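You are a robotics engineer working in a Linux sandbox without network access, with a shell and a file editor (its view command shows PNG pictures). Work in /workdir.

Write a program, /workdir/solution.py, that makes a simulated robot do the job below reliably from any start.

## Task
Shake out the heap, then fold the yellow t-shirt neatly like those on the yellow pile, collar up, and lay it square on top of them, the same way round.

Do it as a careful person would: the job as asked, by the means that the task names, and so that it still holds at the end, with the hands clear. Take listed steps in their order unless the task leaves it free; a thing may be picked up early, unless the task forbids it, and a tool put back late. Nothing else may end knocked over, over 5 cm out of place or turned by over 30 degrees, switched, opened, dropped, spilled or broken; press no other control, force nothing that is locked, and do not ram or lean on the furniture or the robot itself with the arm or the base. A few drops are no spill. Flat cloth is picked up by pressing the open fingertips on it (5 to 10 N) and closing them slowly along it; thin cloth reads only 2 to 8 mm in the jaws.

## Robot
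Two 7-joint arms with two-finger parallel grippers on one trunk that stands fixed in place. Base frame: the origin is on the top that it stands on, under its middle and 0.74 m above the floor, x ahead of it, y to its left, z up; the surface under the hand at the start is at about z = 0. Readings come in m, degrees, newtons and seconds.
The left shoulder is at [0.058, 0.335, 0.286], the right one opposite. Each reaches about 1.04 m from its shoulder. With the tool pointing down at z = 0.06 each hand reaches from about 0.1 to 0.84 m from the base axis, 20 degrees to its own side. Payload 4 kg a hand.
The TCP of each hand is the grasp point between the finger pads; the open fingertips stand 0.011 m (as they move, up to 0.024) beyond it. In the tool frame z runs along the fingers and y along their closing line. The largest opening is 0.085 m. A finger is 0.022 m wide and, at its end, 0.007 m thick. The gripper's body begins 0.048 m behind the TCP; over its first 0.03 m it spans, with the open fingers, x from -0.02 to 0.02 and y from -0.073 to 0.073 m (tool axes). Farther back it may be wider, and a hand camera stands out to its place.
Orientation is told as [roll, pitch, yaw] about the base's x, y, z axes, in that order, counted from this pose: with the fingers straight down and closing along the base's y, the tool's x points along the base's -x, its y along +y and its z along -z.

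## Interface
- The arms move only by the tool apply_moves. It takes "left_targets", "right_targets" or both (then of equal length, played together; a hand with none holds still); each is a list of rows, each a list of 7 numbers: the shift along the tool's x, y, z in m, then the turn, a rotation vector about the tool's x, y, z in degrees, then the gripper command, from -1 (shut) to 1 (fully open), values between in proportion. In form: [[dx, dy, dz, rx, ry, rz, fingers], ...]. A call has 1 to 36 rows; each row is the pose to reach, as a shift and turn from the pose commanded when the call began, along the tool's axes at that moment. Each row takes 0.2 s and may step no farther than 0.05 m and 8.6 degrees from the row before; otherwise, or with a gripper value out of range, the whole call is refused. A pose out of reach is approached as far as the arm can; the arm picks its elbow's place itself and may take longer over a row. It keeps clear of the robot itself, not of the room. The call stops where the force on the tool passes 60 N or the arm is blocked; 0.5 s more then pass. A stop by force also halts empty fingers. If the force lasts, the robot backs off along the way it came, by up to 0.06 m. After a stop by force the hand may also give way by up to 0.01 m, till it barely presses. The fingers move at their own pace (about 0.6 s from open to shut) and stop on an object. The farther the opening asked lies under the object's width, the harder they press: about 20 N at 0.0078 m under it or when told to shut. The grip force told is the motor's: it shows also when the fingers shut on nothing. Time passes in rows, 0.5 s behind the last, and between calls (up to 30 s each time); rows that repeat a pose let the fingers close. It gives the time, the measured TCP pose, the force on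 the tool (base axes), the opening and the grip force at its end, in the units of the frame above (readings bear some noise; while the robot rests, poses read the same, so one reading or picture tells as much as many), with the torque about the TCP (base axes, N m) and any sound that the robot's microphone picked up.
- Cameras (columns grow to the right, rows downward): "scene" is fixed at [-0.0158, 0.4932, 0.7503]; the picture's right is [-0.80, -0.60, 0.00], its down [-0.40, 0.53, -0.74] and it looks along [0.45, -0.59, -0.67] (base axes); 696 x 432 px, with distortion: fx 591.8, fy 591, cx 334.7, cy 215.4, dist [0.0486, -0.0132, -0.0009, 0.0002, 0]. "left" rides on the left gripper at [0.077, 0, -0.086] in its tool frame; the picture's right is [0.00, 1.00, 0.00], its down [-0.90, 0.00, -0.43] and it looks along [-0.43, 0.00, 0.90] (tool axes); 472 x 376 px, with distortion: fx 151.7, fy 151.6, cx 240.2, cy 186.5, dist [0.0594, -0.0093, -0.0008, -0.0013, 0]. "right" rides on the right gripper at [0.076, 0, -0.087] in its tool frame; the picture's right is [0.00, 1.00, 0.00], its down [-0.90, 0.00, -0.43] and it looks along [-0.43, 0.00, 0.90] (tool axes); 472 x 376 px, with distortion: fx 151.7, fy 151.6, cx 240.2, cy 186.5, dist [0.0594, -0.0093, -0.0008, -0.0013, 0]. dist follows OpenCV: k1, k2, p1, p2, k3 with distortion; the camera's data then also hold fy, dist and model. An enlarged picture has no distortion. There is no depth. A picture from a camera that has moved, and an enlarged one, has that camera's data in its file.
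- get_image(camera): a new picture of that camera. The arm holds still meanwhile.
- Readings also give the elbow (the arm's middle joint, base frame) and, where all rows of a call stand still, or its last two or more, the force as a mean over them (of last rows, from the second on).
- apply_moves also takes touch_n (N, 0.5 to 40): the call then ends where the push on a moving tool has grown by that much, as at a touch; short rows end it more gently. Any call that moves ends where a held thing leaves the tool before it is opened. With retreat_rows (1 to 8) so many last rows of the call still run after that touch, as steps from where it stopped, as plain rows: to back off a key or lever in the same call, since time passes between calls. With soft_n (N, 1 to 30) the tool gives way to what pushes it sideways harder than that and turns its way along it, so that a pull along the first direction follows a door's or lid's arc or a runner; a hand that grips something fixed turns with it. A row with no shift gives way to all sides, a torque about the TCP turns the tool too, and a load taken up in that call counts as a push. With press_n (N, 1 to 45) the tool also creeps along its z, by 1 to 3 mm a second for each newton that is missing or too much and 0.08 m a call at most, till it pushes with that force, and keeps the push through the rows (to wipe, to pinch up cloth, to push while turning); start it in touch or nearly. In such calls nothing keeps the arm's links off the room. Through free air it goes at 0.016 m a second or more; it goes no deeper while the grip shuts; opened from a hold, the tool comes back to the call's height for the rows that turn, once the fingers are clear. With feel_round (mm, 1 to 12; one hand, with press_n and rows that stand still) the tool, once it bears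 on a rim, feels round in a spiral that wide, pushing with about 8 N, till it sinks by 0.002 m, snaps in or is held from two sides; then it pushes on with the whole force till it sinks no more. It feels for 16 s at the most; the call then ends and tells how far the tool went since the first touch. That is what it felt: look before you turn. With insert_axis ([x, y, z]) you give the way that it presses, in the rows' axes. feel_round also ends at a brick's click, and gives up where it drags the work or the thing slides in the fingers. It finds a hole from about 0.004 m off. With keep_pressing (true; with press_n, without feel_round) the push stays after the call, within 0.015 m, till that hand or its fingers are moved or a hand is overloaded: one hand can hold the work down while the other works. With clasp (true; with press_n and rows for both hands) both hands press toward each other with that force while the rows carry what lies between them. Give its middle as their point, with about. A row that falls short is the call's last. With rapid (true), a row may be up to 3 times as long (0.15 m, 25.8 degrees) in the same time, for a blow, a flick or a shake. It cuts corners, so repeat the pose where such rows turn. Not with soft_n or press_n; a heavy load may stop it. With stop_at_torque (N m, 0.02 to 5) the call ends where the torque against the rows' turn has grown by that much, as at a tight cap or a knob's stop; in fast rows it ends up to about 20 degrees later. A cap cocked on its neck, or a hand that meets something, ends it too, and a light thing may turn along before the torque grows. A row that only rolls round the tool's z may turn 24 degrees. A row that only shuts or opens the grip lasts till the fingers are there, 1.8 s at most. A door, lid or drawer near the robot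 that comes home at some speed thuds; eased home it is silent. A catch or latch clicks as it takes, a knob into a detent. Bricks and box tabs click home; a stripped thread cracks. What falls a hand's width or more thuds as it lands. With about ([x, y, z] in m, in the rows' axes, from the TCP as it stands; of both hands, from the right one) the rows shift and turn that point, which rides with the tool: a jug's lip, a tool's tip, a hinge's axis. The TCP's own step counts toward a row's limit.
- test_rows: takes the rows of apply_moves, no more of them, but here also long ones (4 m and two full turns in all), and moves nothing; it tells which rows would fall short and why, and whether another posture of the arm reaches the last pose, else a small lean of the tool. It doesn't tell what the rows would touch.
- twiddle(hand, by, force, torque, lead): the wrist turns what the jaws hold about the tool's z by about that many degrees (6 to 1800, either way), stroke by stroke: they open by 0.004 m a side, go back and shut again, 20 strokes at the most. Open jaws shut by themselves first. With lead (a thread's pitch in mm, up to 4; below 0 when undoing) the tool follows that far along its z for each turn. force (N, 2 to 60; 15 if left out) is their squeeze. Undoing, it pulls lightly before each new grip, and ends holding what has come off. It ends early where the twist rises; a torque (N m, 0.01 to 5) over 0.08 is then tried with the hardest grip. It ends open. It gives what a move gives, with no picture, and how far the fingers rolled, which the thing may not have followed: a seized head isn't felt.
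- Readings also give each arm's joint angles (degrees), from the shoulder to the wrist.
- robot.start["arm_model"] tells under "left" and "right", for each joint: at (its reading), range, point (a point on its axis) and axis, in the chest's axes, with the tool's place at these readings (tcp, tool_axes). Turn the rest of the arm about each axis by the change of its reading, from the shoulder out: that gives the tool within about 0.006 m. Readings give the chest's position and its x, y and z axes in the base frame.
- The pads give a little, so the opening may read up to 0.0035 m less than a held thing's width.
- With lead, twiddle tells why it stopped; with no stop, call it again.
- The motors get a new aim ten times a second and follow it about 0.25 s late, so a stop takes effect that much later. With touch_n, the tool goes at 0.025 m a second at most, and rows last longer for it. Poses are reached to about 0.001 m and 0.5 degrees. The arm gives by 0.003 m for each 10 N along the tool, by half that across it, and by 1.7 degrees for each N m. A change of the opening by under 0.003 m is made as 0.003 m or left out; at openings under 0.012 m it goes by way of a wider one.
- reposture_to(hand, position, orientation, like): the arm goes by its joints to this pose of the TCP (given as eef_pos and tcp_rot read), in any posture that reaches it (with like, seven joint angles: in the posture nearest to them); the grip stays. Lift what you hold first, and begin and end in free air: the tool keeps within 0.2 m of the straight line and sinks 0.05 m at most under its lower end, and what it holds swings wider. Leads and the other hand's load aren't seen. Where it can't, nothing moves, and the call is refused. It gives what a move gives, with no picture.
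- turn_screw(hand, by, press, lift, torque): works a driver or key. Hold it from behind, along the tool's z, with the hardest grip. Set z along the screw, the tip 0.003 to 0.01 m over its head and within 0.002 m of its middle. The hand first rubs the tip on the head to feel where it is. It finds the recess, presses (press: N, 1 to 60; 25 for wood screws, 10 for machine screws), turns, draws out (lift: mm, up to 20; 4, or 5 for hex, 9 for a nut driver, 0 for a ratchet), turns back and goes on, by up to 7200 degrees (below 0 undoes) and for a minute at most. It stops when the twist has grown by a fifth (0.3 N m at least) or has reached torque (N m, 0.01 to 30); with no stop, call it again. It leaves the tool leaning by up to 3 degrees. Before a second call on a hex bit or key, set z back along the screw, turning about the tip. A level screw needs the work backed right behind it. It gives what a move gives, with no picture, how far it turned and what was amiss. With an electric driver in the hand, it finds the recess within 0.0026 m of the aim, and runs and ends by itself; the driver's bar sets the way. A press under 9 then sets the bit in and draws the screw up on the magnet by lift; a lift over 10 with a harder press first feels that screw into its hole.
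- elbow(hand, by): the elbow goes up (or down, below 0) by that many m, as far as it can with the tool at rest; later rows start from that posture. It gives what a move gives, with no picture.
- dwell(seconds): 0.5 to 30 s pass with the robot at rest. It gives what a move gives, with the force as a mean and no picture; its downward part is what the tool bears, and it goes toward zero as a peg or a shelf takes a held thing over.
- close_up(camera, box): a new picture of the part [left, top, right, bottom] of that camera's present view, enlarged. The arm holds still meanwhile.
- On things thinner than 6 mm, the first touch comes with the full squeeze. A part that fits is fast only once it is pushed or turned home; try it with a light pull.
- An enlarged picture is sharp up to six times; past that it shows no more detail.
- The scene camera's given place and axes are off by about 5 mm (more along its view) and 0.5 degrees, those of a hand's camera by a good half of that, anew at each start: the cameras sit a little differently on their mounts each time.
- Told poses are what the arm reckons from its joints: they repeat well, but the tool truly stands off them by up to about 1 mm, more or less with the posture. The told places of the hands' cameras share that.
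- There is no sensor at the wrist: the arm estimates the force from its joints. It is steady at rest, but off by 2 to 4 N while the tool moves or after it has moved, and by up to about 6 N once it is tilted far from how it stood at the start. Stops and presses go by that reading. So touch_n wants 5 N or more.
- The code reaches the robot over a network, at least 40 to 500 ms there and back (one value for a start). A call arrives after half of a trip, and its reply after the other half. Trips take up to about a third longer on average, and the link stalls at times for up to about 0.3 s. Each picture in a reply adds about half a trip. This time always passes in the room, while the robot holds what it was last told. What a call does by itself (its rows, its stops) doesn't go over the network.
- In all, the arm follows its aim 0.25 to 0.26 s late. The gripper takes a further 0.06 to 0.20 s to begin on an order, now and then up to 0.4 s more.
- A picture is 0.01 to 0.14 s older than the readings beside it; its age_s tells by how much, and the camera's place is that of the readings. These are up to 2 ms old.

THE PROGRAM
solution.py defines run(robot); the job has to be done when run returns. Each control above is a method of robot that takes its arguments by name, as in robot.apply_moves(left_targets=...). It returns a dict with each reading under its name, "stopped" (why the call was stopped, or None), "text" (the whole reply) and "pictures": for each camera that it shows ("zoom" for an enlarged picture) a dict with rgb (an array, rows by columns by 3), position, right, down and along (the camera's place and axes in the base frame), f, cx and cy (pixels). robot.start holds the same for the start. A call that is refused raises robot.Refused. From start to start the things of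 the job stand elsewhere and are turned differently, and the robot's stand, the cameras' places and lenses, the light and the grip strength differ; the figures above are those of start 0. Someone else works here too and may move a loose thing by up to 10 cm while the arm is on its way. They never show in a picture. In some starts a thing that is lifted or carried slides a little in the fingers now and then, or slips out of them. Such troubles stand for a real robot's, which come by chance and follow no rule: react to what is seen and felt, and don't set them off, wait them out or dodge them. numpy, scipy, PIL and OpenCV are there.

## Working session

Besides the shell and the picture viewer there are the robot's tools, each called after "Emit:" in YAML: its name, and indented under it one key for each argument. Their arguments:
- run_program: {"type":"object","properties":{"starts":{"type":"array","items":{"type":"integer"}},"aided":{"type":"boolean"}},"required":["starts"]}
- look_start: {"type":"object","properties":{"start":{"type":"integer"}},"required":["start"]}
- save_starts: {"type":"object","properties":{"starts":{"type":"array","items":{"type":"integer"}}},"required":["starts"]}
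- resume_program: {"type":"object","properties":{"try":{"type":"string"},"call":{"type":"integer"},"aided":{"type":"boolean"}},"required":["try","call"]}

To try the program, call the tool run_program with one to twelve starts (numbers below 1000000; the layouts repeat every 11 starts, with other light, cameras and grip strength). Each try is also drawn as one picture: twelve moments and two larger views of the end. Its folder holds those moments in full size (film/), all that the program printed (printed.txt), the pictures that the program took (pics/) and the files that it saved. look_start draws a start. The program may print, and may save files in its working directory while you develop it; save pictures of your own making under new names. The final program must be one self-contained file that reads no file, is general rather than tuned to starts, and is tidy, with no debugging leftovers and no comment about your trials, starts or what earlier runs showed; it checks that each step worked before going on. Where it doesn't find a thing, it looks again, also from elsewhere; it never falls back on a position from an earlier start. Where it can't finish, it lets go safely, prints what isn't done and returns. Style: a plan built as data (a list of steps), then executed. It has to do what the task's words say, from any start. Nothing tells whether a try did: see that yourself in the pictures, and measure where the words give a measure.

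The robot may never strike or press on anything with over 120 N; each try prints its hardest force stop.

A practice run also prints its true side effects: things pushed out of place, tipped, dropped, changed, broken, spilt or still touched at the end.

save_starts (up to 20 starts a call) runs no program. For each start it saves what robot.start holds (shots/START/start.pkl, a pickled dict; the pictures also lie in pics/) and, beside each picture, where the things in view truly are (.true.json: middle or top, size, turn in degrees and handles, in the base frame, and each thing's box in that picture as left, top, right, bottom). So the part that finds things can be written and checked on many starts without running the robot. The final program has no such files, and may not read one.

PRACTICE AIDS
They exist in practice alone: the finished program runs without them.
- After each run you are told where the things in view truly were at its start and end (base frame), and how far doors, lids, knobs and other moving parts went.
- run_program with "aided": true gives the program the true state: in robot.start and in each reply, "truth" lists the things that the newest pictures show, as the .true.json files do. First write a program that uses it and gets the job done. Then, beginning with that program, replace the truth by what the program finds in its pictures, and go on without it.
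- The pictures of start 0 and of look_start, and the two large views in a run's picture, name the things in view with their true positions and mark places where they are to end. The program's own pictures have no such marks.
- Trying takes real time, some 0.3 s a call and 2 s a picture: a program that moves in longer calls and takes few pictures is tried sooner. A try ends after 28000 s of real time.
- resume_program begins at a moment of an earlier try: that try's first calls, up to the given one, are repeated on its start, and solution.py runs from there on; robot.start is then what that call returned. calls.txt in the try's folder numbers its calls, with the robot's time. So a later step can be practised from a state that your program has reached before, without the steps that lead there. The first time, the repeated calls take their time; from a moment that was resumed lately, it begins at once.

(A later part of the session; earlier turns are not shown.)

```bash
cd /workdir; cat src/f_haul.py src/g_layout.py hooks.py solution.py t_lay.py t_map.py build.sh
```

```text
# ---------------------------------------------------------------- moving cloth, as data

# How to take cloth: the way out over its edge (None if any will do), the fingers' opening, their
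# lean toward the cloth and the height of what it lies on.
Grip = namedtuple("Grip", "outward opening lean floor", defaults=(None, 0.04, 0, 0.0))
# A place on the way of the gripped points, with the turn of the cloth since it was taken.
Stop = namedtuple("Stop", "points z turn lean slack", defaults=(0, (0, 0), CARRYING))
Hold = namedtuple("Hold", "cost hands yaws")

SIDES = vec(1, -1)
BITE = 0.03                          # cloth taken into the fingers at an edge
FOLD_LINE = 0.088                    # the side folds, from the middle of the shirt
STRIP_GRIP = 0.065                   # the two grips on the folded strip, likewise
BUNDLE_BITE = 0.046


def route_of(stops, hold):
    return [{hand: aim(point, stop.z, natural_yaw(hand, point) if yaw is None else yaw + stop.turn,
                       stop.slack, stop.lean)
             for hand, yaw, point in zip(hold.hands, hold.yaws, stop.points)} for stop in stops]


def taking(points, grip):
    """The stop at which the open fingers stand on the cloth, the inner one on its point."""
    if grip.outward is None:
        return Stop(points, grip.floor + 0.007, slack=PLUCKING)
    sine = np.sin(np.radians(grip.lean))
    return Stop(points + grip.outward * grip.opening / 2,
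                grip.floor + 0.005 + (grip.opening / 2 + 0.007) * sine,
                lean=-grip.outward * grip.lean, slack=PINCHING)


def aside(hand):
    return aim(vec(0.25, 0.38 * SIDES[hand]), 0.38, 180, LOOSE)


def best_hold(room, points, grip, onward, orders=None):
    """The hands and yaws that best take the points and go on through the stops onward(hands)."""
    holds = []
    for hands in orders or itertools.permutations((0, 1), len(points)):
        stops = [taking(points, grip)] + onward(hands)
        choices = [[None] if grip.outward is None else
                   [wrapped(bearing(grip.outward) + flip, natural_yaw(hand, point)) for flip in (90, -90)]
                   for hand, point in zip(hands, points)]
        for yaws in itertools.product(*choices):
            route = route_of(stops, Hold(0, hands, yaws))
            aims = [[stage.get(hand) or aside(hand) for hand in (0, 1)] for stage in route]
            holds.append(Hold(fit_path(aims, room, stiffness=0.3)[1], hands, yaws))
    return min(holds, key=lambda hold: hold.cost)


def natural_bearing(xy):
    """The line from the right hand to the left one that keeps each arm on its own side."""
    return bearing(unit(xy - SHOULDERS[1, :2]) - unit(xy - SHOULDERS[0, :2]))


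def swing(start, end, z, hands, turned=0):
    """Stops that carry two points to two others, turning so that the arms do not cross."""
    middles = vec(start.mean(0), end.mean(0))
    lines = vec(start[0] - start[1], end[0] - end[1])
    angles = wrapped(bearing(lines), natural_bearing(middles) + 180 * hands[0])
    count = int(abs(angles[1] - angles[0]) / 30) + 1
    stops = []
    for part in np.arange(1, count + 1) / count:
        share = vec(1 - part, part)
        half = toward(share @ angles) * (share @ length(lines)) / 2
        stops.append(Stop(share @ middles + SIDES[:, None] * half, z,
                          turned + share @ angles - angles[0]))
    return stops


def lifting(points, inward, depth, z):
    """Stops that peel cloth off the table by an edge until it hangs."""
    return [Stop(points + inward * depth * 0.2, z * 0.4), Stop(points + inward * depth * 0.45, z)]


def laying(points, inward, depth, floor, turn, drag=0.03):
    """Stops that lay hanging cloth down, so that it trails inward from the points."""
    return [Stop(points + inward * (depth + drag), floor + depth, turn),
            Stop(points + inward * depth * 0.35, floor + depth * 0.3, turn, inward * 15),
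            Stop(points, floor + 0.012, turn, inward * 32, LAYING)]


def folding(start, end, floor, way):
    """Stops that turn a flap over in an arc."""
    rise = length(end - start) / 2
    stops = []
    for part in np.linspace(0, 1, 7)[1:]:
        gone = (1 - np.cos(np.pi * part)) / 2
        z = (floor + 0.004) * gone + 0.85 * rise * np.sin(np.pi * part)
        stops.append(Stop(start + (end - start) * gone, z, 0, -way * 36 * part, LAYING))
    return stops


def transfer(points, outward, pile, hands, depth=0.165):
    """Stops that take a folded shirt by its collar end, turn it over and lay it on the pile."""
    back, z = -toward(pile.angle), PILE_TOP + depth + 0.05
    end = pile.at(PILE_SIZE[0] / 2 - BUNDLE_BITE + 0.008, -SIDES * (length(points[0] - points[1]) / 2))
    stops = lifting(points, -outward, depth, z)
    stops += swing(stops[-1].points, end + back * (depth + 0.015), z, hands)
    return stops, laying(end, back, depth, PILE_TOP + 0.01, stops[-1].turn, drag=0.015)


# ---------------------------------------------------------------- where to work

class Layout:
    """Chooses where and which way round the shirt is to lie."""

    EXTRA_TURN = 12                  # the cost of taking it up by the hem once more

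    def __init__(self, room, pile):
        self.room, self.pile = room, pile
        centres = np.stack(np.meshgrid(np.arange(0.2, 0.66, 0.015), np.arange(-0.4, 0.41, 0.015)), -1)
        centres = centres.reshape(-1, 2)
        self.places, efforts = [], []
        for angle in range(0, 360, 15):
            effort = self.table_work(Place(centres, angle))
            self.places.append(Place(centres[effort.argmin()], angle))
            efforts.append(effort.min())
        self.holding = np.array([self.hem_holds(place) for place in self.places])
        self.zone = self.places[np.argmin(efforts + self.holding.min(1) + [
            self.either(place.at(-0.15, SIDES * 0.21), high=True) for place in self.places])]
        folding_there = [effort + self.carrying(place) if effort < min(efforts) + 40 else 1e4
                         for place, effort in zip(self.places, efforts)]
        # What is still to pay from each place, lying face down (0) or face up (1).
        self.rest = np.c_[folding_there, np.full(len(efforts), 1e4)]
        self.lying = np.array(efforts) / 3
        for _ in range(2):
            for face in (0, 1):
                again = self.holding + [self.onward(order ^ face)[0] for order in (0, 1)]
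                self.rest[:, face] = np.minimum(self.rest[:, face],
                                                again.min(1) + self.lying + self.EXTRA_TURN)

    def onward(self, order, known=True):
        """The cost and place of the best lay, holding the hem as one face down is held in an order."""
        rest = self.rest if known else self.rest.mean(1, keepdims=True)
        costs = self.holding[:, [order, 1 - order]] + rest
        index, face = np.unravel_index(costs.argmin(), costs.shape)
        return costs.min(), self.places[index], face

    def reaching(self, hand, xy, high=False):
        reach = length(xy - SHOULDERS[hand, :2])
        tall = np.minimum(MAP.sample(self.room.from_tall, np.atleast_2d(xy)),
                          MAP.sample(self.room.from_walls, np.atleast_2d(xy)) + 0.03)
        terms = [excess(reach - 0.56) / 0.13 if high else excess(reach - 0.65) / 0.06,
                 excess(0.3 - reach) / 0.05, excess(0.15 - tall.reshape(reach.shape)) / 0.04,
                 excess(0.13 - trunk_distance(raised(xy, 0.08))) / 0.035]
        return sum(term ** 2 for term in terms)

    def pair(self, left, right, high=False):
        crossed = abs(wrapped(bearing(left - right) - natural_bearing((left + right) / 2)))
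        return (self.reaching(0, left, high) + self.reaching(1, right, high)
                + (excess(crossed - 55) / 20) ** 2)

    def either(self, points, high=False):
        return np.minimum(self.pair(*points, high), self.pair(*points[::-1], high))

    def hem_holds(self, place):
        """The costs of laying a shirt at a place by its hem, in either order of the hands."""
        low, high = place.at(-0.18, SIDES * 0.13), place.at(0.2, SIDES * 0.13)
        return [self.pair(*low[::way]) + self.pair(*high[::way], high=True) for way in (1, -1)]

    def table_work(self, place):
        """The cost of the room that a shirt takes at a place and of the reaching to fold it."""
        rim = [(ahead, 0.146) for ahead in (-0.195, -0.12, -0.04, 0.04)]
        rim += [(0.03, 0.19), (0.1, 0.215), (0.16, 0.13), (0.195, 0.05), (-0.195, 0.05), (0, 0.05)]
        cost = 0
        for side in SIDES:
            for ahead, left in rim:
                free = MAP.sample(self.room.from_clutter, np.atleast_2d(place.at(ahead, side * left)))
                cost = cost + (excess(0.025 - free) / 0.02) ** 2
            taken = vec(place.at(-0.18, side * 0.13), place.at(0.07, side * 0.19))
            laid = vec(place.at(-0.18, side * 0.05), place.at(0.07, 0))
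            cost = cost + np.minimum(*(self.pair(*taken[::way]) + self.pair(*laid[::way])
                                       for way in (1, -1)))
        for ahead in (-0.18, 0.17):
            cost = cost + self.either(vec(*(place.at(ahead, side * STRIP_GRIP) for side in SIDES)))
        return cost

    def carrying(self, place):
        """The cost of taking a shirt that was folded at a place to the pile."""
        points, outward = place.at(0.14, SIDES * STRIP_GRIP), toward(place.angle)

        def onward(hands):
            carry, lay = transfer(points, outward, self.pile, hands)
            return [carry[1], lay[0], lay[-1]]
        return best_hold(self.room, points, Grip(outward, 0.054, 18), onward).cost

    def next_lay(self, place, face):
        """For a shirt at a place: the cost, hands and goal of the best hem hold. Face may be None."""
        choices = []
        for order, cost in enumerate(self.hem_holds(place)):
            rest, goal, new_face = self.onward(order ^ (face or 0), face is not None)
            choices.append((cost + rest, (order, 1 - order), goal, new_face != (face or 0)))
        return min(choices, key=lambda choice: choice[0])

"""development logging around core"""
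import os,re,time,numpy as np,cv2,pickle
import core
START=int((re.findall(r'start(\d+)',os.getcwd()) or [0])[0])
def log(*a):
    with open('log.txt','a') as f: print(*a,file=f)
def R(v,n=3): return np.round(np.asarray(v,float),n).tolist()
class Spy:
    def __init__(s,robot): s.r=robot; s.start=robot.start; s.Refused=robot.Refused; s.n=0; s.truth=None
    def __getattr__(s,name):
        def call(**kw):
            t=time.time(); a=getattr(s.r,name)(**kw); s.n+=1
            if 'left_eef_pos' in a:
                extra=[l for l in a['text'].split('\n') if not re.match(r'(time_s|left|right|chest)',l)]
                rows=len(kw.get('left_targets') or kw.get('right_targets') or [])
                log(f'  #{s.n}',name[:5],rows,{k:v for k,v in kw.items() if 'targets' not in k} or '',f"t{a['time_s']} ({time.time()-t:.0f}s)",extra or '',*[f"{h[0]} {R(a[h+'_eef_pos'])} F{[round(v) for v in a[h+'_wrist_force']]} w{a[h+'_gripper_width']} J{[round(v) for v in a[h+'_joint angles']]} e{a[h+'_elbow'][2]:.2f} |".replace(', ',',') for h in core.HANDS])
            for t in a.get('truth',[]):
                if t['name']=='yellow t-shirt' and name=='close_up': s.truth=t; log(f'  #{s.n} truth',t['own_corners'],t['neck'],t['lies_open'],t['top_z'])
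            return a
        return call
import sys; sys.path.insert(0,'/workdir')
from core import *
from hooks import *
def viewpoint(a,target,distance):
    best=None
    for h in (0,1):
        out=unit(target-SHOULDERS[h,:2])
        for tilt in (0,-12,12,24,36):
            for turn in (0,-90,90):
                pose=vec(0,0,0,natural_yaw(h,target)+turn,*(out*tilt)); ax=tool_axes(pose)
                pose[3]=wrapped(pose[3],180+turn)
                pose[:3]=raised(target,0)-ax[2]*(distance-0.11)-ax[0]*0.05
                both=np.c_[PARKED,[180,180],np.zeros((2,2))]; both[h]=pose; both[1-h,1]*=1.3
                c=(strain(both,None)**2).sum()+(tilt/15)**2
                if best is None or c<best[0]: best=(c,h,both)
    return best
def run(robot):
    a=Arms(Spy(robot))
    now=a.poses(); side=np.sign(now[:,3]-180); pics=[]
    a.go([{h:aim(now[h,:2],max(now[h,2],0.34),now[h,3],CARRYING) for h in (0,1)}])
    for x,y,yaw,lean in ((0.3,0.24,120,0),(0.3,0.24,50,0),(0.3,0.26,0,26),(0.3,0.17,0,26),(0.23,0.215,0,26)):
        a.go([{h:aim(vec(x,y*(1-2*h)),0.43,180+side[h]*yaw,(0.01,10,8,8),(lean,0)) for h in (0,1)}])
        pics+=[a.picture(h) for h in (0,1)]
    for m in yellow_things(pics)[:2]:
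        c=MAP.xy[m].mean(0); cost,h,both=viewpoint(a,c,0.42); log('thing',R(c),m.sum(),round(cost,1),h,R(both[h],2))
        a.go([{h:Aim(both[h],VIEWING),1-h:Aim(both[1-h],LOOSE)}])
        p=a.picture(h); u,v,_=project(p,raised(c+vec((1,1),(1,-1),(-1,1),(-1,-1))*0.15,0.03))
        a.robot.close_up(camera=HANDS[h],box=[int(max(0,u.min())),int(max(0,v.min())),int(min(472,u.max())),int(min(376,v.max()))])
import sys,pickle,time
from core import *
from tools import montage
rooms=pickle.load(open('tmp/rooms.pkl','rb')); outs=[]
def px(xy): i=MAP.index(xy); return np.round(np.stack([320-i[...,1],320-i[...,0]],-1)*1.5).astype('i4')
def draw(vis,p,col):
    half=[(-0.195,0.146),(0.035,0.146),(0.02,0.2),(0.105,0.235),(0.155,0.122),(0.195,0.05)]
    pts=np.array([p.at(a,b) for a,b in half]+[p.at(a,-b) for a,b in half[::-1]]); cv2.polylines(vis,[px(pts)],True,col,1)
for k in sorted(rooms):
    room,pile,heap=rooms[k]; pile=Place(*pile); t=time.time(); L=Layout(room,pile)
    print(k,round(time.time()-t,1),'zone',L.zone.centre.round(2),L.zone.angle); print('  eff',(L.lying*3).round().astype(int).tolist()); print('  down',np.minimum(L.rest[:,0],999).round().astype(int).tolist()); print('  up  ',np.minimum(L.rest[:,1],999).round().astype(int).tolist())
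    vis=np.zeros(room.table.shape+(3,),'u1'); vis[room.from_clutter>0]=(70,90,70); vis[room.from_walls<0]=(60,60,120); vis[room.from_tall<0]=(0,0,255)
    vis=cv2.resize(vis[::-1,::-1],None,fx=1.5,fy=1.5); draw(vis,L.zone,(255,255,255))
    for o,col in ((0,(0,255,255)),(1,(255,0,255))):
        c,p,f=L.onward(o); print('  order',o,round(c),p.centre.round(2),p.angle,'face',f); draw(vis,p,col)
    cv2.arrowedLine(vis,px(pile.centre),px(pile.at(0.1)),(0,255,255))
    for s in SHOULDERS: cv2.circle(vis,px(s[:2]),15,(255,255,255))
    outs.append(vis[50:330,30:430])
montage(outs,'tmp/m.png',4,1)
import sys,glob,cv2,numpy as np,warnings,time,pickle
from core import *
from geo import load
from tools import montage
def show(a): return np.ascontiguousarray(a[::-1,::-1])
outs=[]; rooms={}
for k in map(int,sys.argv[1:]):
    al=[load(f) for f in sorted(glob.glob(f'runs/016_start{k}/pics/*.png')) if '/000' not in f]; cs=al[:10]
    Y=yellow_things(cs)
    room=Room(cs,np.concatenate([surface_points(cs[4+h::2]) for h in (0,1)]),np.any(Y,0))
    for m,z in zip(Y,(al[11],al[13])):
        o=Outline(z,MAP.xy[m].mean(0),0.03,0.2); p=as_pile(o); print(k,p,o.whole,o.rectangle()[1].round(3),round(o.area/o.rectangle()[1].prod(),2))
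        if p: room.set_pile(p); pile=p
        else: heap=o.centre
    rooms[k%11]=(room,tuple(pile),heap)
    vis=np.zeros(room.table.shape+(3,),'u1'); vis[room.from_clutter>0]=(90,130,90); vis[room.from_walls<0]=(60,60,120); vis[room.from_tall<0]=(0,0,255)
    outs+=[show(vis)]
pickle.dump(rooms,open('tmp/rooms.pkl','wb'))
montage(outs,'tmp/m.png',4,1.1)
c=load('runs/011_start7/pics/109_zoom.png'); o=Outline(c,vec(0.45,-0.03),0.003); top=o.points[:,0].max()
print('front',neckline_contrast(c,Place(vec(top,-0.04),0.),0.003),'elsewhere',[round(neckline_contrast(c,Place(vec(top-d,-0.04),0.),0.003),3) for d in (0.08,0.15,0.22)])
#!/bin/bash
cd /workdir && cat src/[a-z]_*.py > core.py
```

```bash
cd /workdir; cat dev2.py; ls runs | tr '\n' ' '
```

```text
import time, pickle, os, re, json
from collections import namedtuple
import numpy as np, cv2
from scipy.spatial.transform import Rotation as Rot
from dev import log, V, unit, project, yellow, rpy, START, RUN, R0
HANDS=('left','right')
BASE={'left':V(0.06,0.33),'right':V(0.06,-0.33)}
def frame(yaw,lean):
    return (Rot.from_rotvec([lean[1],-lean[0],0],degrees=True)*Rot.from_euler('z',yaw,degrees=True)).as_matrix()@R0
def heading(h,p): 
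    d=np.array(p[:2])-BASE[h]; return np.degrees(np.arctan2(d[1],d[0]))
def G(w): return float(np.clip(w/0.0425-1,-1,1))
def P(x=None,y=None,z=None,yaw=None,lean=(None,None),w=None,xy=None):
    if xy is not None: x,y=xy[:2]
    return np.array([x,y,z,yaw,*lean,w],float)
class Rig:
    """state vector: x y z yaw leanx leany opening"""
    def __init__(s,robot):
        s.robot=robot; s.last=robot.start
        s.open={h:s.last[h+'_gripper_width'] if s.last[h+'_gripper_width']>0.025 else 0. for h in HANDS}
    def state(s,h):
        p=V(*s.last[h+'_eef_pos']); R=rpy(*s.last[h+'_tcp_rot']); z=R[:,2]
        lean=z[:2]/max(np.linalg.norm(z[:2]),1e-9)*np.degrees(np.arccos(np.clip(-z[2],-1,1)))
        M=frame(0,lean).T@R; yaw=-np.degrees(np.arctan2(M[1,0],M[0,0]))
        j7=s.last[h+'_joint angles'][6]
        near=heading(h,p-0.31*z)+180+(-j7 if h=='left' else j7)
        return V(*p,near+(yaw-near+180)%360-180,*lean,s.open[h])
    def pos(s,h): return s.state(h)[:3]
    def width(s,h): return s.last[h+'_gripper_width']
    def rows(s,tracks,**kw):
        n=len(next(iter(tracks.values()))); i=0
        while i<n:
            now={h:s.state(h) for h in tracks}
            j=i+1
            while j<min(n,i+36) and all(abs(tracks[h][j][3]-now[h][3])<150 for h in tracks): j+=1
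            args={}
            for h,tr in tracks.items():
                Ra=frame(now[h][3],now[h][4:6])
                args[h+'_targets']=[[float(v) for v in (*(Ra.T@(q[:3]-now[h][:3])),*np.degrees(Rot.from_matrix(Ra.T@frame(q[3],q[4:6])).as_rotvec()),G(q[6]))] for q in tr[i:j]]
                s.open[h]=tr[j-1][6]
            s.last=s.robot.apply_moves(**args,**kw)
            extra=[l for l in s.last['text'].split('\n') if not re.match(r'(time_s|left|right|chest)',l)]
            log('  rows',j-i,kw or '','t',s.last['time_s'],extra or '',*[f"{h[0]} {np.round(s.state(h)[:3],3)} yaw {s.state(h)[3]:.0f} err {np.linalg.norm(s.pos(h)-tracks[h][j-1][:3]):.3f} F{s.last[h+'_wrist_force']} w {s.width(h)} J{[round(v) for v in s.last[h+'_joint angles']]} e{s.last[h+'_elbow'][2]:.2f} |" for h in tracks])
            if s.last['stopped']: break
            i=j
        return s.last
    def move(s,step=0.045,turn=7.5,hold=0,**kw):
        ways={h:kw.pop(h) for h in HANDS if h in kw}
        ways={h:w if isinstance(w,list) else [w] for h,w in ways.items()}
        if kw.get('rapid'): step,turn=step*2.5,turn*2.5
        cur={h:s.state(h) for h in ways}; tracks={h:[] for h in ways}
        for k in range(len(next(iter(ways.values())))):
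            goal={h:np.where(np.isnan(ways[h][k]),cur[h],ways[h][k]) for h in ways}
            n=max([1]+[int(np.ceil(max(np.linalg.norm((goal[h]-cur[h])[:3])/step,np.linalg.norm((goal[h]-cur[h])[3:6])/turn))) for h in ways])
            for h in ways:
                for j in range(1,n+1):
                    q=cur[h]+(goal[h]-cur[h])*j/n; q[6]=goal[h][6]; tracks[h].append(q)
            cur=goal
        for h in ways: tracks[h]+=[tracks[h][-1]]*hold
        return s.rows(tracks,**kw)
    def look(s,c,box=None):
        a=s.robot.get_image(camera=c) if box is None else s.robot.close_up(camera=c,box=box)
        for t in a.get('truth',[]):
            if t['name']=='yellow t-shirt': s.truth=t; log('  truth',t['own_corners'],t['neck'],t['lies_open'],t['top_z'])
        return a['pictures'][c if box is None else 'zoom']
    def pinch(s,spots,opening=0.04,force=7,slow=4,z0=0.03,over=0.10):
        s.move(**{h:[P(xy=xy,z=over,yaw=yaw,lean=(0,0),w=opening),P(z=z0)] for h,(xy,yaw) in spots.items()})
        tr={}
        for h in spots:
            q=s.state(h); tr[h]=[V(*q[:6],w) for w in [opening]*5+[opening*(1-j/slow) for j in range(1,slow+1)]+[0,0]]
        s.rows(tr,press_n=force)
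    def shake(s,hands,amp,n=3):
        s.rows({h:[s.state(h)+V(*amp,0,0,0,0)*k for k in [1,0]*n+[0]] for h in hands},rapid=True)
    def stretch(r,limit=7,step=0.006):
        for k in range(14):
            a,b=r.pos('left'),r.pos('right'); u=unit(a-b)
            r.move(left=P(*(a+u*step)),right=P(*(b-u*step)),hold=1)
            f=(V(*r.last['right_wrist_force'])-V(*r.last['left_wrist_force']))@u
            log('span',round(np.linalg.norm(r.pos('left')-r.pos('right')),3),round(f,1))
            if f>limit: break
        return np.linalg.norm(r.pos('left')-r.pos('right'))
    def release(s,hands,w=0.035,up=0.08):
        s.move(**{h:[P(w=w),P(),P(),P(z=s.pos(h)[2]+up)] for h in hands})
    def overview(s,c,h='right',half=0.27):
        o='left' if h=='right' else 'right'
        s.move(**{h:P(c[0]-0.0,c[1],0.33,180,(20,0),0.085),o:P(0.35,0.36 if o=='left' else -0.3,0.3,180,(0,0),0.085)})
        return s.zoom(h,c,half)
    def zoom(s,h,c,half):
        cam=s.look(h)
        u,v=project(cam,V(*[[c[0]+a*half*0.8,c[1]+b*half,0] for a in(-1,1) for b in(-1,1)]))
        return s.look(h,[int(max(0,u.min())),int(max(0,v.min())),int(min(472,u.max())),int(min(376,v.max()))])
def perp(v): return V(-v[1],v[0])
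def ang(v): return np.degrees(np.arctan2(v[1],v[0]))
def edge_pinch(r,spots,bite=0.022,gap=0.010,force=6,z0=0.03,lean=0):
    """spots: hand -> (edge xy, outward normal, yaw); the inner finger stays where it lands. returns grip xy"""
    w=bite+gap
    r.move(**{h:[P(xy=e+n*(gap-bite)/2,z=0.09,yaw=yaw,lean=-n*lean,w=w),P(z=z0)] for h,(e,n,yaw) in spots.items()})
    tr={}
    for h,(e,n,yaw) in spots.items():
        q=r.state(h); tr[h]=[]
        for f in [0]*4+[.25,.5,.75,1,1,1]:
            t=q.copy(); t[:2]-=n*f*(w-0.004)/2; t[6]=w*(1-f); tr[h].append(t)
    r.rows(tr,press_n=force)
def arc(r,goals,zend,height,n=10,lean=None,rest=2):
    tr={}
    for h,g in goals.items():
        q=r.state(h); tr[h]=[]; d=g-q[:2]
        for k in range(1,n+1):
            a=np.pi*k/n; f=(1-np.cos(a))/2; t=q.copy(); t[:2]+=d*f
            t[2]=q[2]+(zend-q[2])*f+height*np.linalg.norm(d)/2*np.sin(a)
            if lean is not None: t[4:6]=q[4:6]+(-unit(d)*lean-q[4:6])*k/n
            tr[h].append(t)
        tr[h]+=[tr[h][-1]]*rest
    r.rows(tr)
def tip(w): 
    s=-0.103+w/2/0.057; return 0.024+0.057*(np.sqrt(1-s*s)-0.9947)
def scoop(r,spots,w=0.05,gap=0.008,lean=18,share=0.6,force=7,z=0.002):
    """spots: hand -> (edge xy, outward normal, yaw); outer fingertip rides on the table"""
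    sl,cl=np.sin(np.radians(lean)),np.cos(np.radians(lean))
    def at(e,n,yaw,o,out,dz=0):
        return V(*(e+n*(out+tip(o)*sl-o/2*cl)),z+dz+tip(o)*cl+(o/2+0.007)*sl,yaw,*(-n*lean),o)
    r.move(**{h:[at(*s,w,gap,0.06),at(*s,w,gap,0.002)] for h,s in spots.items()})
    tr={h:[at(*s,w*(1-f),gap-share*f*w) for f in [0]*4+[.2,.4,.6,.8,1,1,1]] for h,s in spots.items()}
    r.rows(tr,press_n=force)
002_start1 003_start0 004_start0 004_start1 004_start2 004_start3 004_start7 004_start9 005_start10 005_start18 005_start19 005_start21 005_start7 005_start8 006_start7 007_start7 008_start7 009_start7 010_start7 011_start7 012_start7 013_start7 014_start7 015_start10 015_start11 015_start12 015_start13 015_start14 015_start15 015_start17 015_start20 015_start24 016_start22 016_start23 016_start25 016_start27 016_start29 016_start31 016_start35 
```

View /workdir/start0/pics/000_scene.png

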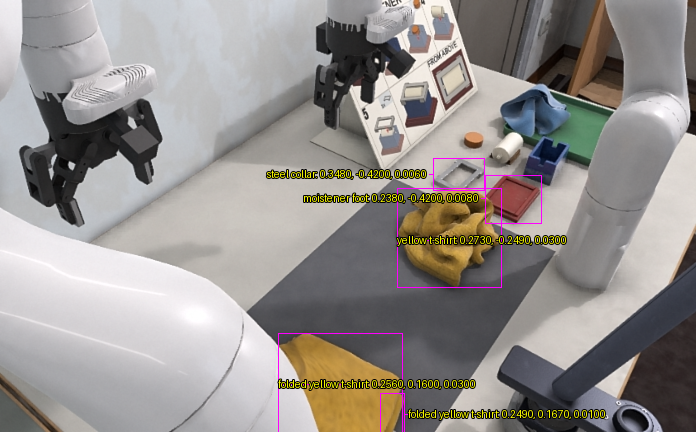

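```bash
cd /workdir; for r in 011 012 013 014; do echo == $r; cat runs/${r}_start7/solution.py; done; ls runs/014_start7 runs/014_start7/pics | head -50
```

```text
== 011
import sys; sys.path.insert(0,'/workdir')
from dev2 import *
def run(robot):
    r=Rig(robot)
    r.look('right')
    Y=-0.02
    a,b=sorted([V(*p[:2]) for p in r.truth['own_corners'][2:]],key=lambda p:-p[1])
    r.move(left=P(*a,0.3,135,(0,0)),right=P(0.35,-0.2,0.3,270,(0,0)),rapid=True)
    r.pinch({'left':(a+V(0.01,-0.012),135),'right':(b+V(0.0,0.015),270)},opening=0.04)
    r.move(left=[P(z=0.1),P(0.33,Y+0.19,0.42,135,(20,0))],right=[P(0.38,-0.25,0.1),P(0.33,Y-0.19,0.42,225,(20,0))])
    w=r.stretch(6,0.008)/2-0.01
    r.shake(HANDS,V(0.08,0,-0.03),2)
    r.look('scene')
    way=lambda y:[P(0.26,y,0.33,lean=(0,0)),P(0.53,y,0.07,lean=(10,0)),P(0.58,y,0.03)]
    r.move(left=way(Y+w),right=way(Y-w)); r.release(HANDS)
    r.overview(V(0.44,Y))
    a,b=sorted([V(*p[:2]) for p in r.truth['own_corners'][:2]],key=lambda p:-p[1])
    r.move(left=P(xy=a,z=0.2,yaw=90),right=P(xy=b,z=0.2,yaw=270))
    r.pinch({'left':(a+V(0.006,-0.008),90),'right':(b+V(0.006,0.008),270)},opening=0.036)
    w=np.linalg.norm(a-b)/2-0.01
    r.move(left=[P(z=0.1),P(0.5,Y+w,0.43,lean=(30,0))],right=[P(z=0.1),P(0.5,Y-w,0.43,lean=(30,0))])
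    w=r.stretch(6,0.004)/2-0.003
    r.shake(HANDS,V(0.06,0,-0.03),2)
    r.look('scene')
    way=lambda y:[P(0.62,y,0.39),P(0.32,y,0.06,lean=(0,0)),P(0.26,y,0.03)]
    r.move(left=way(Y+w),right=way(Y-w)); r.release(HANDS)
    r.overview(V(0.44,Y))
    r.zoom('right',V(*r.truth['neck'][:2]),0.08)
== 012
import sys; sys.path.insert(0,'/workdir')
from dev2 import *
def run(robot):
    r=Rig(robot)
    Y=-0.035
    u=unit(V(0.383,-0.009)); v=perp(u); O=V(0.245,-0.031)
    S=lambda a,b:O+u*a+v*b
    F=0.088
    for s,near,far,ve in ((1,'left','right',0.185),(-1,'left','right',0.185)):
        r.move(**{near:P(xy=S(0.015,s*0.147),z=0.15,yaw=180,lean=(0,0)),far:P(xy=S(0.29,s*ve),z=0.15,yaw=180,lean=(0,0))})
        edge_pinch(r,{near:(S(0.016,s*0.147),v*s,180),far:(S(0.285,s*ve),v*s,180)})
        goals={}
        for h in HANDS:
            p=r.pos(h)[:2]; d=(p-O)@v*s-F
            goals[h]=p-v*s*(2*d-0.004)
        arc(r,goals,0.034,0.9)
        r.move(**{h:[P(xy=r.pos(h)[:2]-v*s*0.013,w=0.03),P(),P(xy=r.pos(h)[:2]-v*s*0.035,z=0.04),P(z=0.12)] for h in HANDS})
        r.overview(V(0.42,Y),half=0.25)
    r.move(left=P(xy=S(0,0.1),z=0.15,yaw=270,lean=(0,0)),right=P(xy=S(0,-0.1),z=0.15,yaw=90,lean=(0,0)))
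    edge_pinch(r,{'left':(S(0,0.068),-u,270),'right':(S(0,-0.068),-u,90)})
    goals={}
    for h in HANDS:
        p=r.pos(h)[:2]; d=0.185-(p-O)@u
        goals[h]=p+u*(2*d-0.012)
    arc(r,goals,0.045,0.8,n=14)
    r.move(**{h:[P(xy=r.pos(h)[:2]+u*0.013,w=0.03),P(),P(xy=r.pos(h)[:2]+u*0.035,z=0.05),P(z=0.12)] for h in HANDS})
    r.overview(V(0.48,Y),half=0.18)
    r.move(right=P(0.3,-0.3,0.3,180,(0,0)),left=P(xy=S(0.18,0),z=0.2,yaw=90,lean=(0,0)))
    edge_pinch(r,{'left':(S(0.18,0),-u,90)},bite=0.035,gap=0.015,z0=0.035)
    d=V(np.cos(np.radians(31)),np.sin(np.radians(31))); C=V(0.373,0.265)
    p=r.pos('left')[:2]
    r.move(left=[P(xy=p+u*0.04,z=0.15),P(xy=p+u*0.1,z=0.29),P(xy=C+d*0.11,z=0.29,yaw=301)],hold=3)
    r.look('scene')
    r.move(left=[P(xy=C+d*0.11,z=0.235),P(xy=C-d*0.0,z=0.17),P(xy=C-d*0.06,z=0.10),P(xy=C-d*0.085,z=0.075)],step=0.025)
    r.look('scene')
    r.move(left=[P(w=0.05),P(),P(),P(z=0.2)])
    r.overview(C,'left',0.15)
    r.look('scene')
== 013
import sys; sys.path.insert(0,'/workdir')
from dev2 import *
def pinch2(r,spots,bite=0.028,gap=0.006,force=7,z0=0.03,still=0.5):
    w=bite+gap
    r.move(**{h:[P(xy=e+n*(gap-bite)/2,z=0.09,yaw=yaw,lean=(0,0),w=w),P(z=z0)] for h,(e,n,yaw) in spots.items()})
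    tr={}
    for h,(e,n,yaw) in spots.items():
        q=r.state(h); tr[h]=[]
        for f in [0]*4+[.25,.5,.75,1,1,1]:
            t=q.copy(); t[:2]-=still*n*f*(w-0.004)/2; t[6]=w*(1-f); tr[h].append(t)
    r.rows(tr,press_n=force)
def run(robot):
    r=Rig(robot)
    Y=-0.035
    u=unit(V(0.383,-0.009)); v=perp(u); O=V(0.245,-0.031)
    S=lambda a,b:O+u*a+v*b
    r.move(left=P(0.53,0.15,0.2,90,(0,0)),right=P(0.5,-0.15,0.2,270,(0,0)))
    r.pinch({'left':(V(0.525,0.149),90),'right':(V(0.51,-0.222),270)},opening=0.034)
    r.move(left=[P(z=0.045),P(xy=S(0.275,0.22),z=0.033)],right=[P(z=0.045),P(xy=S(0.275,-0.22),z=0.033)],step=0.02,hold=1)
    r.move(left=[P(w=0.034),P(),P(z=0.1),P(0.5,0.15,0.2)],right=[P(w=0.034),P(),P(z=0.1),P(0.5,-0.15,0.2)])
    r.overview(V(0.44,Y),half=0.27)
    tips=sorted([V(*p[:2]) for p in r.truth['own_corners'][2:]],key=lambda p:-p[1])
    F=0.088
    for s,near,far,tip in ((1,'left','right',tips[0]),(-1,'left','right',tips[1])):
        e=tip-u*0.025-v*s*0.006
        r.move(**{near:P(xy=S(0.015,s*0.147),z=0.15,yaw=180,lean=(0,0)),far:P(xy=e-v*s*0.03,z=0.15,yaw=180,lean=(0,0))})
        pinch2(r,{near:(S(0.016 if s>0 else 0.03,s*0.146),v*s,180),far:(e,v*s,180)})
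        goals={}
        for h in HANDS:
            p=r.pos(h)[:2]; d=(p-O)@v*s-F-0.004
            goals[h]=p-v*s*(2*d)
        arc(r,goals,0.034,0.9)
        r.move(**{h:[P(xy=r.pos(h)[:2]-v*s*0.013,w=0.03),P(),P(xy=r.pos(h)[:2]-v*s*0.035,z=0.04),P(z=0.12)] for h in HANDS})
    r.overview(V(0.42,Y),half=0.25)
    r.move(left=P(xy=S(0,0.1),z=0.15,yaw=270,lean=(0,0)),right=P(xy=S(0,-0.1),z=0.15,yaw=90,lean=(0,0)))
    pinch2(r,{'left':(S(0,0.068),-u,270),'right':(S(0.005,-0.068),-u,90)})
    goals={}
    for h in HANDS:
        p=r.pos(h)[:2]; d=0.18-(p-O)@u
        goals[h]=p+u*(2*d-0.02)
    arc(r,goals,0.042,0.8,n=14)
    r.move(**{h:[P(xy=r.pos(h)[:2]+u*0.013,w=0.03),P(),P(xy=r.pos(h)[:2]+u*0.035,z=0.05),P(z=0.12)] for h in HANDS})
    r.overview(V(0.48,Y),half=0.18)
    r.move(left=P(xy=S(0.35,0.1),z=0.15,yaw=270,lean=(0,0)),right=P(xy=S(0.35,-0.1),z=0.15,yaw=90,lean=(0,0)))
    pinch2(r,{'left':(S(0.365,0.07),u,270),'right':(S(0.365,-0.07),u,90)},bite=0.04,gap=0.012,z0=0.036,force=9,still=0.3)
    d=-V(np.cos(np.radians(31)),np.sin(np.radians(31))); C=V(0.373,0.265); n=-perp(d)
    both=lambda ways:{h:[P(xy=c+(nn*0.07)*k,z=z,yaw=y0+dy) for c,nn,z,dy in ways] for h,k,y0 in (('left',1,270),('right',-1,90))}
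    r.move(**both([(S(0.32,0),v,0.12,0),(S(0.22,0),v,0.24,0),(S(0.2,0),v,0.29,0),(C-d*0.11,n,0.29,31)]),hold=3)
    r.look('scene')
    r.move(**both([(C-d*0.11,n,0.235,31),(C,n,0.17,31),(C+d*0.05,n,0.11,31),(C+d*0.075,n,0.08,31)]),step=0.025)
    r.look('scene')
    r.move(**{h:[P(w=0.05),P(),P(),P(z=0.2)] for h in HANDS})
    r.overview(C,'left',0.19)
    r.look('scene')
== 014
import sys; sys.path.insert(0,'/workdir')
from dev2 import *
def run(robot):
    r=Rig(robot)
    u=V(1,0); v=V(0,1)
    r.move(left=P(0.58,0.06,0.15,270,(0,0)),right=P(0.58,-0.13,0.15,90,(0,0)))
    scoop(r,{'left':(V(0.607,0.025),u,270),'right':(V(0.597,-0.10),u,90)},w=0.055,lean=18)
    d=-V(np.cos(np.radians(31)),np.sin(np.radians(31))); C=V(0.373,0.265); n=-perp(d)
    both=lambda ways:{h:[P(xy=c+(nn*0.066)*k,z=z,yaw=y0+dy,lean=l*(k<0)) for c,nn,z,dy,l in ways] for h,k,y0 in (('left',1,270),('right',-1,90))}
    O=V(0,0); L=V(4,14)
    r.move(**both([(V(0.55,-0.037),v,0.12,0,O),(V(0.46,-0.037),v,0.24,0,O),(V(0.44,-0.037),v,0.29,0,O),(C+d*0.11,n,0.29,31,L)]),hold=3)
    r.look('scene')
    r.move(**both([(C+d*0.11,n,0.235,31,L),(C,n,0.17,31,L),(C-d*0.05,n,0.11,31,L),(C-d*0.075,n,0.08,31,L)]),step=0.025)
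    r.look('scene')
    r.move(**{h:[P(w=0.05),P(),P(),P(xy=r.pos(h)[:2]-d*0.02,z=0.2)] for h in HANDS})
    r.overview(C,'left',0.19)
    r.look('scene')
    # second part: nothing
runs/014_start7:
calls.txt
film
film.png
log.txt
pics
printed.txt
solution.py

runs/014_start7/pics:
150_zoom.json
150_zoom.png
156_scene.json
156_scene.png
158_scene.json
158_scene.png
161_left.json
161_left.png
162_zoom.json
162_zoom.png
163_scene.json
163_scene.png
```

```bash
cd /workdir; grep -h span runs/0{08,09,10,11}_start7/log.txt | tr '\n' ';'; echo; for r in 006 007 008 009 010; do echo == $r; cat runs/${r}_start7/solution.py; done; grep -h -i "stop\|left the\|slip" runs/0*/log.txt | cut -c1-250 | head
```

```text
span 0.2611824432017633 0.8407093104483918;span 0.27486916897955155 1.313657289443717;span 0.2871690752973524 1.4901747209670744;span 0.2969444331795236 0.13925522094688714;span 0.3093840782557129 1.5443664727910742;span 0.3152415044152103 1.2446515219869372;span 0.32645661067943854 1.3135039492652252;span 0.3390817787648832 0.7677590630339365;span 0.34442782675341727 2.0357802372001443;span 0.3502825002863731 0.43921869997478324;span 0.36228494115505455 3.5749752640541965;span 0.373429536701139 2.37600946463348;span 0.38549156616984004 2.6619878199549163;span 0.3918190753503568 2.7336962974864574;span 0.268333493714731 2.1200116774625384;span 0.28076214391167514 1.7163875584784727;span 0.29213511025931754 3.0846543983726105;span 0.30430802246944916 3.053149183044664;span 0.31594520887817923 1.5843974043131326;span 0.3272868852331159 2.4513547381729826;span 0.3326504327145061 1.744454218460485;span 0.3386101498729027 1.9178828344549539;span 0.35098750714443744 2.136214417162727;span 0.363081714135043 1.4321452236233498;span 0.37448946191579147 1.5273823329203944;span 0.3743365562567487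 3.1104783123273623;span 0.38658885461262726 2.2370927209422415;span 0.39782350887420015 1.5363760537289497;span 0.21 7.3;span 0.208 10.3;span 0.397 3.1;span 0.412 3.8;span 0.429 5.9;span 0.444 7.9;span 0.257 3.5;span 0.265 3.6;span 0.273 6.5;
== 006
import sys; sys.path.insert(0,'/workdir')
from dev import *
def run(robot):
    r=Rig(robot)
    r.look('right')
    a,b=[V(*p[:2]) for p in r.truth['own_corners'][:2]]
    c=V(*r.truth['centre'][:2])
    ins=lambda p:p+(c-p)/np.linalg.norm(c-p)*0.012
    r.move(left=(V(*a,0.2),rpy(0,0,0),1),right=(V(*b,0.2)+V(0,-0.05,0),rpy(0,0,0),1))
    r.pinch({'left':(ins(a),0),'right':(ins(b),0)},opening=0.045)
    r.move(left=[(V(*a,0.2),None,-1),(V(0.3,0.03,0.45),None,-1)],right=[(V(*b,0.2),None,-1),(V(0.3,-0.15,0.45),None,-1)])
    for k in range(10):
        a,b=r.pose('left')[0],r.pose('right')[0]
        r.move(left=(a+V(0,0.008,0),None,-1),right=(b-V(0,0.008,0),None,-1),hold=2)
        f=r.last['right_wrist_force'][1]-r.last['left_wrist_force'][1]
        log('span',a[1]-b[1]+0.016,f)
        if f>8: break
    r.shake(['left','right'],V(0.08,0,-0.03),2)
    r.look('left');r.look('scene')
    a,b=r.pose('left')[0],r.pose('right')[0]
    w=(a[1]-b[1])/2-0.006; Y=-0.06
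    way=lambda y:[(V(0.2,y,0.40),None,-1),(V(0.56,y,0.04),None,-1),(V(0.62,y,0.035),None,-1)]
    r.move(left=way(Y+w),right=way(Y-w))
    r.move(left=(None,None,0),right=(None,None,0),hold=2)
    r.move(left=[(V(0.6,Y+w,0.2),None,1),(V(0.45,0.3,0.3),rpy(0,0,0),1)],right=[(V(0.6,Y-w,0.2),None,1),(V(0.45,Y,0.32),rpy(0,15,0),1)])
    r.look('right'); r.look('right',[110,50,370,260]);r.look('right',[190,70,290,150])
== 007
import sys; sys.path.insert(0,'/workdir')
from dev import *
def run(robot):
    print('T',time.time())
    r=Rig(robot)
    r.look('right')
    Y=-0.04
    def hem(lay):
        a,b=sorted([V(*p[:2]) for p in r.truth['own_corners'][:2]],key=lambda p:-p[1])
        s=np.sign(r.truth['centre'][0]-(a+b)[0]/2)
        r.move(left=(V(*a,0.2),rpy(0,0,-90),0),right=(V(*b,0.2),rpy(0,0,90),0))
        r.pinch({'left':(a+V(s*0.008,-0.008),-90),'right':(b+V(s*0.008,0.008),90)},opening=0.04)
        w=np.linalg.norm(a-b)/2-0.01
        r.move(left=[(V(*a,0.1),None,-1),(V(0.4,Y+w,0.45),None,-1)],right=[(V(*b,0.1),None,-1),(V(0.4,Y-w,0.45),None,-1)])
        w=stretch(r)/2-0.003
        r.shake(['left','right'],V(0.08,0,-0.03),2)
        r.look('scene')
        way=lambda y:[(V(0.22,y,0.40),None,-1),(V(0.56,y,0.04),None,-1),(V(0.60,y,0.03),None,-1)] if lay>0 else [(V(0.6,y,0.40),None,-1),(V(0.27,y,0.04),None,-1),(V(0.22,y,0.03),None,-1)]
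        r.move(left=way(Y+w),right=way(Y-w)); release()
    def release():
        r.move(left=(None,None,0),right=(None,None,0),hold=1)
        a,b=r.pose('left')[0],r.pose('right')[0]
        r.move(left=[(a+V(0,0,0.1),None,1),(V(0.4,0.3,0.3),rpy(0,0,-30),1)],right=[(b+V(0,0,0.1),None,1),(V(0.45,Y,0.32),rpy(0,15,0),1)])
        r.look('right',[110,20,370,240])
    if RUN%2:
        a,b=sorted([V(*p[:2]) for p in r.truth['own_corners'][2:]],key=lambda p:-p[1])
        r.move(left=(V(*a,0.2),rpy(0,0,-90),0),right=(V(0.35,-0.2,0.2),rpy(0,0,0),0))
        r.pinch({'left':(a+V(0.01,-0.012),-90),'right':(b+V(0.0,0.015),0)},opening=0.04)
        r.move(left=[(V(*a,0.1),None,-1),(V(0.35,Y+0.18,0.45),None,-1)],right=[(V(0.35,-0.25,0.1),None,-1),(V(0.35,Y-0.18,0.45),rpy(0,0,90),-1)])
        w=stretch(r)/2-0.005
        r.shake(['left','right'],V(0.08,0,-0.03),2)
        r.look('scene')
        way=lambda y:[(V(0.58,y,0.36),None,-1),(V(0.32,y,0.04),None,-1),(V(0.28,y,0.03),None,-1)]
        r.move(left=way(Y+w),right=way(Y-w)); release()
        hem(1)
    else:
        hem(1); hem(-1)
    print('T',time.time())
== 008
import sys; sys.path.insert(0,'/workdir')
from dev import *
def run(robot):
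    print('T',time.time())
    r=Rig(robot)
    r.look('right')
    Y=-0.04
    def hem(lay):
        a,b=sorted([V(*p[:2]) for p in r.truth['own_corners'][:2]],key=lambda p:-p[1])
        s=np.sign(r.truth['centre'][0]-(a+b)[0]/2)
        r.move(left=(V(*a,0.2),rpy(0,0,-90),0),right=(V(*b,0.2),rpy(0,0,90),0))
        r.pinch({'left':(a+V(s*0.008,-0.008),-90),'right':(b+V(s*0.008,0.008),90)},opening=0.04)
        w=np.linalg.norm(a-b)/2-0.01
        r.move(left=[(V(*a,0.1),None,-1),(V(0.4,Y+w,0.45),None,-1)],right=[(V(*b,0.1),None,-1),(V(0.4,Y-w,0.45),None,-1)])
        w=stretch(r)/2-0.003
        r.shake(['left','right'],V(0.08,0,-0.03),2)
        r.look('scene')
        way=lambda y:[(V(0.22,y,0.40),None,-1),(V(0.56,y,0.04),None,-1),(V(0.60,y,0.03),None,-1)] if lay>0 else [(V(0.6,y,0.40),None,-1),(V(0.27,y,0.04),None,-1),(V(0.22,y,0.03),None,-1)]
        r.move(left=way(Y+w),right=way(Y-w)); release()
    def release():
        r.move(left=(None,None,0),right=(None,None,0),hold=1)
        a,b=r.pose('left')[0],r.pose('right')[0]
        r.move(left=[(a+V(0,0,0.1),None,1),(V(0.4,0.3,0.3),rpy(0,0,-30),1)],right=[(b+V(0,0,0.1),None,1),(V(0.45,Y,0.32),rpy(0,15,0),1)])
        r.look('right',[110,20,370,240])
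    if RUN%2:
        a,b=sorted([V(*p[:2]) for p in r.truth['own_corners'][2:]],key=lambda p:-p[1])
        r.move(left=(V(*a,0.2),rpy(0,0,-90),0),right=(V(0.35,-0.2,0.2),rpy(0,0,0),0))
        r.pinch({'left':(a+V(0.01,-0.012),-90),'right':(b+V(0.0,0.015),0)},opening=0.04)
        r.move(left=[(V(*a,0.1),None,-1),(V(0.35,Y+0.18,0.45),None,-1)],right=[(V(0.35,-0.25,0.1),None,-1),(V(0.35,Y-0.18,0.45),rpy(0,0,90),-1)])
        w=stretch(r)/2-0.005
        r.shake(['left','right'],V(0.08,0,-0.03),2)
        r.look('scene')
        way=lambda y:[(V(0.58,y,0.36),None,-1),(V(0.32,y,0.04),None,-1),(V(0.28,y,0.03),None,-1)]
        r.move(left=way(Y+w),right=way(Y-w)); release()
        hem(1)
    else:
        hem(1); hem(-1)
    print('T',time.time())
== 009
import sys; sys.path.insert(0,'/workdir')
from dev import *
def run(robot):
    r=Rig(robot)
    def test(name,**goals):
        args={}
        for h,(p,R) in goals.items():
            p0,Ra=r.pose(h)
            args[h+'_targets']=[[float(v) for v in (*(Ra.T@(p-p0)),*np.degrees(Rot.from_matrix(Ra.T@R).as_rotvec()),-1)]]
        a=robot.test_rows(**args); log(name,{k:v for k,v in a.items() if k not in('truth','pictures')})
    J=lambda:log(r.last['left_joint angles'],r.last['right_joint angles'],r.last['left_elbow'],r.last['right_elbow'],r.last['left_tcp_rot'],r.last['right_tcp_rot'])
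    Y=-0.04
    r.move(left=(V(0.45,0.3,0.3),rpy(0,0,0),1),right=(V(0.45,-0.06,0.32),rpy(0,15,0),1)); J()
    test('as008',left=(V(0.641,0.066,0.2),rpy(0,0,-90)),right=(V(0.619,-0.145,0.2),rpy(0,0,90)))
    r.move(left=(V(0.45,0.2,0.2),rpy(0,0,0),-1),right=(V(0.45,-0.2,0.2),rpy(0,0,0),-1)); J()
    for yl,yr in [(0,0),(-90,90),(90,-90)]:
        r.move(left=(V(0.45,0.2,0.2),rpy(0,0,yl),-1),right=(V(0.45,-0.2,0.2),rpy(0,0,yr),-1)); J()
        for d in (0.24,0.2,0.16,0.12):
            test(f'{yl} {d}',left=(V(0.45,d/2,0.2),rpy(0,0,yl)),right=(V(0.45,-d/2,0.2),rpy(0,0,yr)))
        r.move(left=(V(0.45,0.04,0.2),None,-1),right=(V(0.45,-0.04,0.2),None,-1),step=0.02); J()
        r.look('scene')
        r.move(left=(V(0.45,0.2,0.2),None,-1),right=(V(0.45,-0.2,0.2),None,-1))
        test('far',left=(V(0.7,0.2,0.4),rpy(0,0,yl)),right=(V(0.7,-0.2,0.4),rpy(0,0,yr)))
        test('near',left=(V(0.1,0.1,0.1),rpy(0,0,yl)),right=(V(0.1,-0.1,0.1),rpy(0,0,yr)))
        test('high',left=(V(0.35,0.2,0.6),rpy(0,0,yl)),right=(V(0.35,-0.2,0.6),rpy(0,0,yr)))
        r.move(left=(None,rpy(0,0,0),-1),right=(None,rpy(0,0,0),-1))
== 010
import sys; sys.path.insert(0,'/workdir')
from dev2 import *
def run(robot):
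    r=Rig(robot)
    r.look('right'); log(r.state('left'),r.state('right'))
    Y=-0.05
    r.move(left=P(0.4,0.25,0.3,90,(0,0)),right=P(0.4,-0.1,0.3,270,(0,0)))
    def hem(lay):
        a,b=sorted([V(*p[:2]) for p in r.truth['own_corners'][:2]],key=lambda p:-p[1])
        s=np.sign(r.truth['centre'][0]-(a+b)[0]/2)
        r.move(left=P(xy=a,z=0.2,yaw=180),right=P(xy=b,z=0.2,yaw=180)) if np.linalg.norm(a-b)<0.235 else r.move(left=P(xy=a,z=0.2,yaw=90),right=P(xy=b,z=0.2,yaw=270))
        yl,yr=(135,225) if np.linalg.norm(a-b)<0.235 else (90,270)
        r.pinch({'left':(a+V(s*0.008,-0.008),yl),'right':(b+V(s*0.008,0.008),yr)},opening=0.04)
        w=np.linalg.norm(a-b)/2-0.005
        r.move(left=[P(z=0.1),P(0.4,Y+w,0.44,lean=(25,0))],right=[P(z=0.1),P(0.4,Y-w,0.44,lean=(25,0))])
        w=r.stretch()/2-0.002
        r.shake(HANDS,V(0.08,0,-0.03),2)
        r.look('scene')
        way=lambda y:[P(0.26,y,0.40),P(0.58,y,0.06,lean=(20,0)),P(0.62,y,0.03,lean=(10,0))] if lay>0 else [P(0.6,y,0.40),P(0.3,y,0.06,lean=(0,0)),P(0.24,y,0.03)]
        r.move(left=way(Y+w),right=way(Y-w)); r.release(HANDS)
        r.overview(V(0.44,Y))
    hem(-1); hem(1)
  rows 9 {} real 1.7 t 43.3 stopped in row 8 (right hand): the force on the tool passed its limit at 60 N (the readings are from after the stop); the commanded pose is now the measured one ['stops so far: 1, the hardest at 60 N', 'stopped in row 8 (r
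  rows 13 {'press_n': 7} real 2.4 t 47.0 None ['stops so far: 1, the hardest at 60 N'] [('r', [0.4595, -0.061, 0.1221], 'err', 0.012, [1.7, 0.0, 3.3], 0.0)]
  rows 15 {} real 3.3 t 50.7 None ['stops so far: 1, the hardest at 60 N'] [('l', [0.4501, 0.0997, 0.4504], 'err', 0.001, [1.2, 1.2, -0.6], 0.0), ('r', [0.4504, -0.2351, 0.4518], 'err', 0.005, [-0.1, 0.1, 0.1], 0.0)]
  rows 3 {} real 1.0 t 52.4 None ['stops so far: 1, the hardest at 60 N'] [('l', [0.4496, 0.1113, 0.451], 'err', 0.001, [-0.2, 0.5, -0.1], 0.0), ('r', [0.4496, -0.2471, 0.451], 'err', 0.001, [1.6, 1.1, -0.4], 0.0)]
  rows 3 {} real 0.9 t 53.7 None ['stops so far: 1, the hardest at 60 N'] [('l', [0.4497, 0.1241, 0.4509], 'err', 0.001, [0.0, 0.2, 1.2], 0.0), ('r', [0.4503, -0.259, 0.4505], 'err', 0.001, [1.3, 0.8, 1.9], 0.0)]
  rows 3 {} real 0.9 t 54.9 None ['stops so far: 1, the hardest at 60 N'] [('l', [0.45, 0.1355, 0.4515], 'err', 0.001, [-0.3, 0.3, -0.2], 0.0), ('r', [0.4496, -0.2713, 0.451], 'err', 0.001, [1.2, 2.1, 0.0], 0.0)]
  rows 3 {} real 0.9 t 56.2 None ['stops so far: 1, the hardest at 60 N'] [('l', [0.4506, 0.1474, 0.4509], 'err', 0.001, [1.1, 0.6, -1.3], 0.0), ('r', [0.45, -0.283, 0.4509], 'err', 0.001, [1.1, 1.1, -0.4], 0.0)]
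  rows 3 {} real 1.5 t 57.4 None ['stops so far: 1, the hardest at 60 N'] [('l', [0.4499, 0.1596, 0.4509], 'err', 0.001, [0.5, 0.7, -0.8], 0.0), ('r', [0.4507, -0.295, 0.4516], 'err', 0.001, [1.6, 0.8, -0.8], 0.0)]
  rows 3 {} real 0.9 t 58.7 None ['stops so far: 1, the hardest at 60 N'] [('l', [0.4501, 0.1713, 0.451], 'err', 0.0, [-0.1, 2.1, -0.4], 0.0), ('r', [0.4499, -0.3072, 0.4515], 'err', 0.001, [0.9, -0.7, 0.3], 0.0)]
  rows 3 {} real 0.9 t 60.0 None ['stops so far: 1, the hardest at 60 N'] [('l', [0.4499, 0.1841, 0.4514], 'err', 0.001, [0.1, 1.4, -0.9], 0.0), ('r', [0.4505, -0.3193, 0.4512], 'err', 0.001, [0.5, 0.4, 0.4], 0.0)]
```

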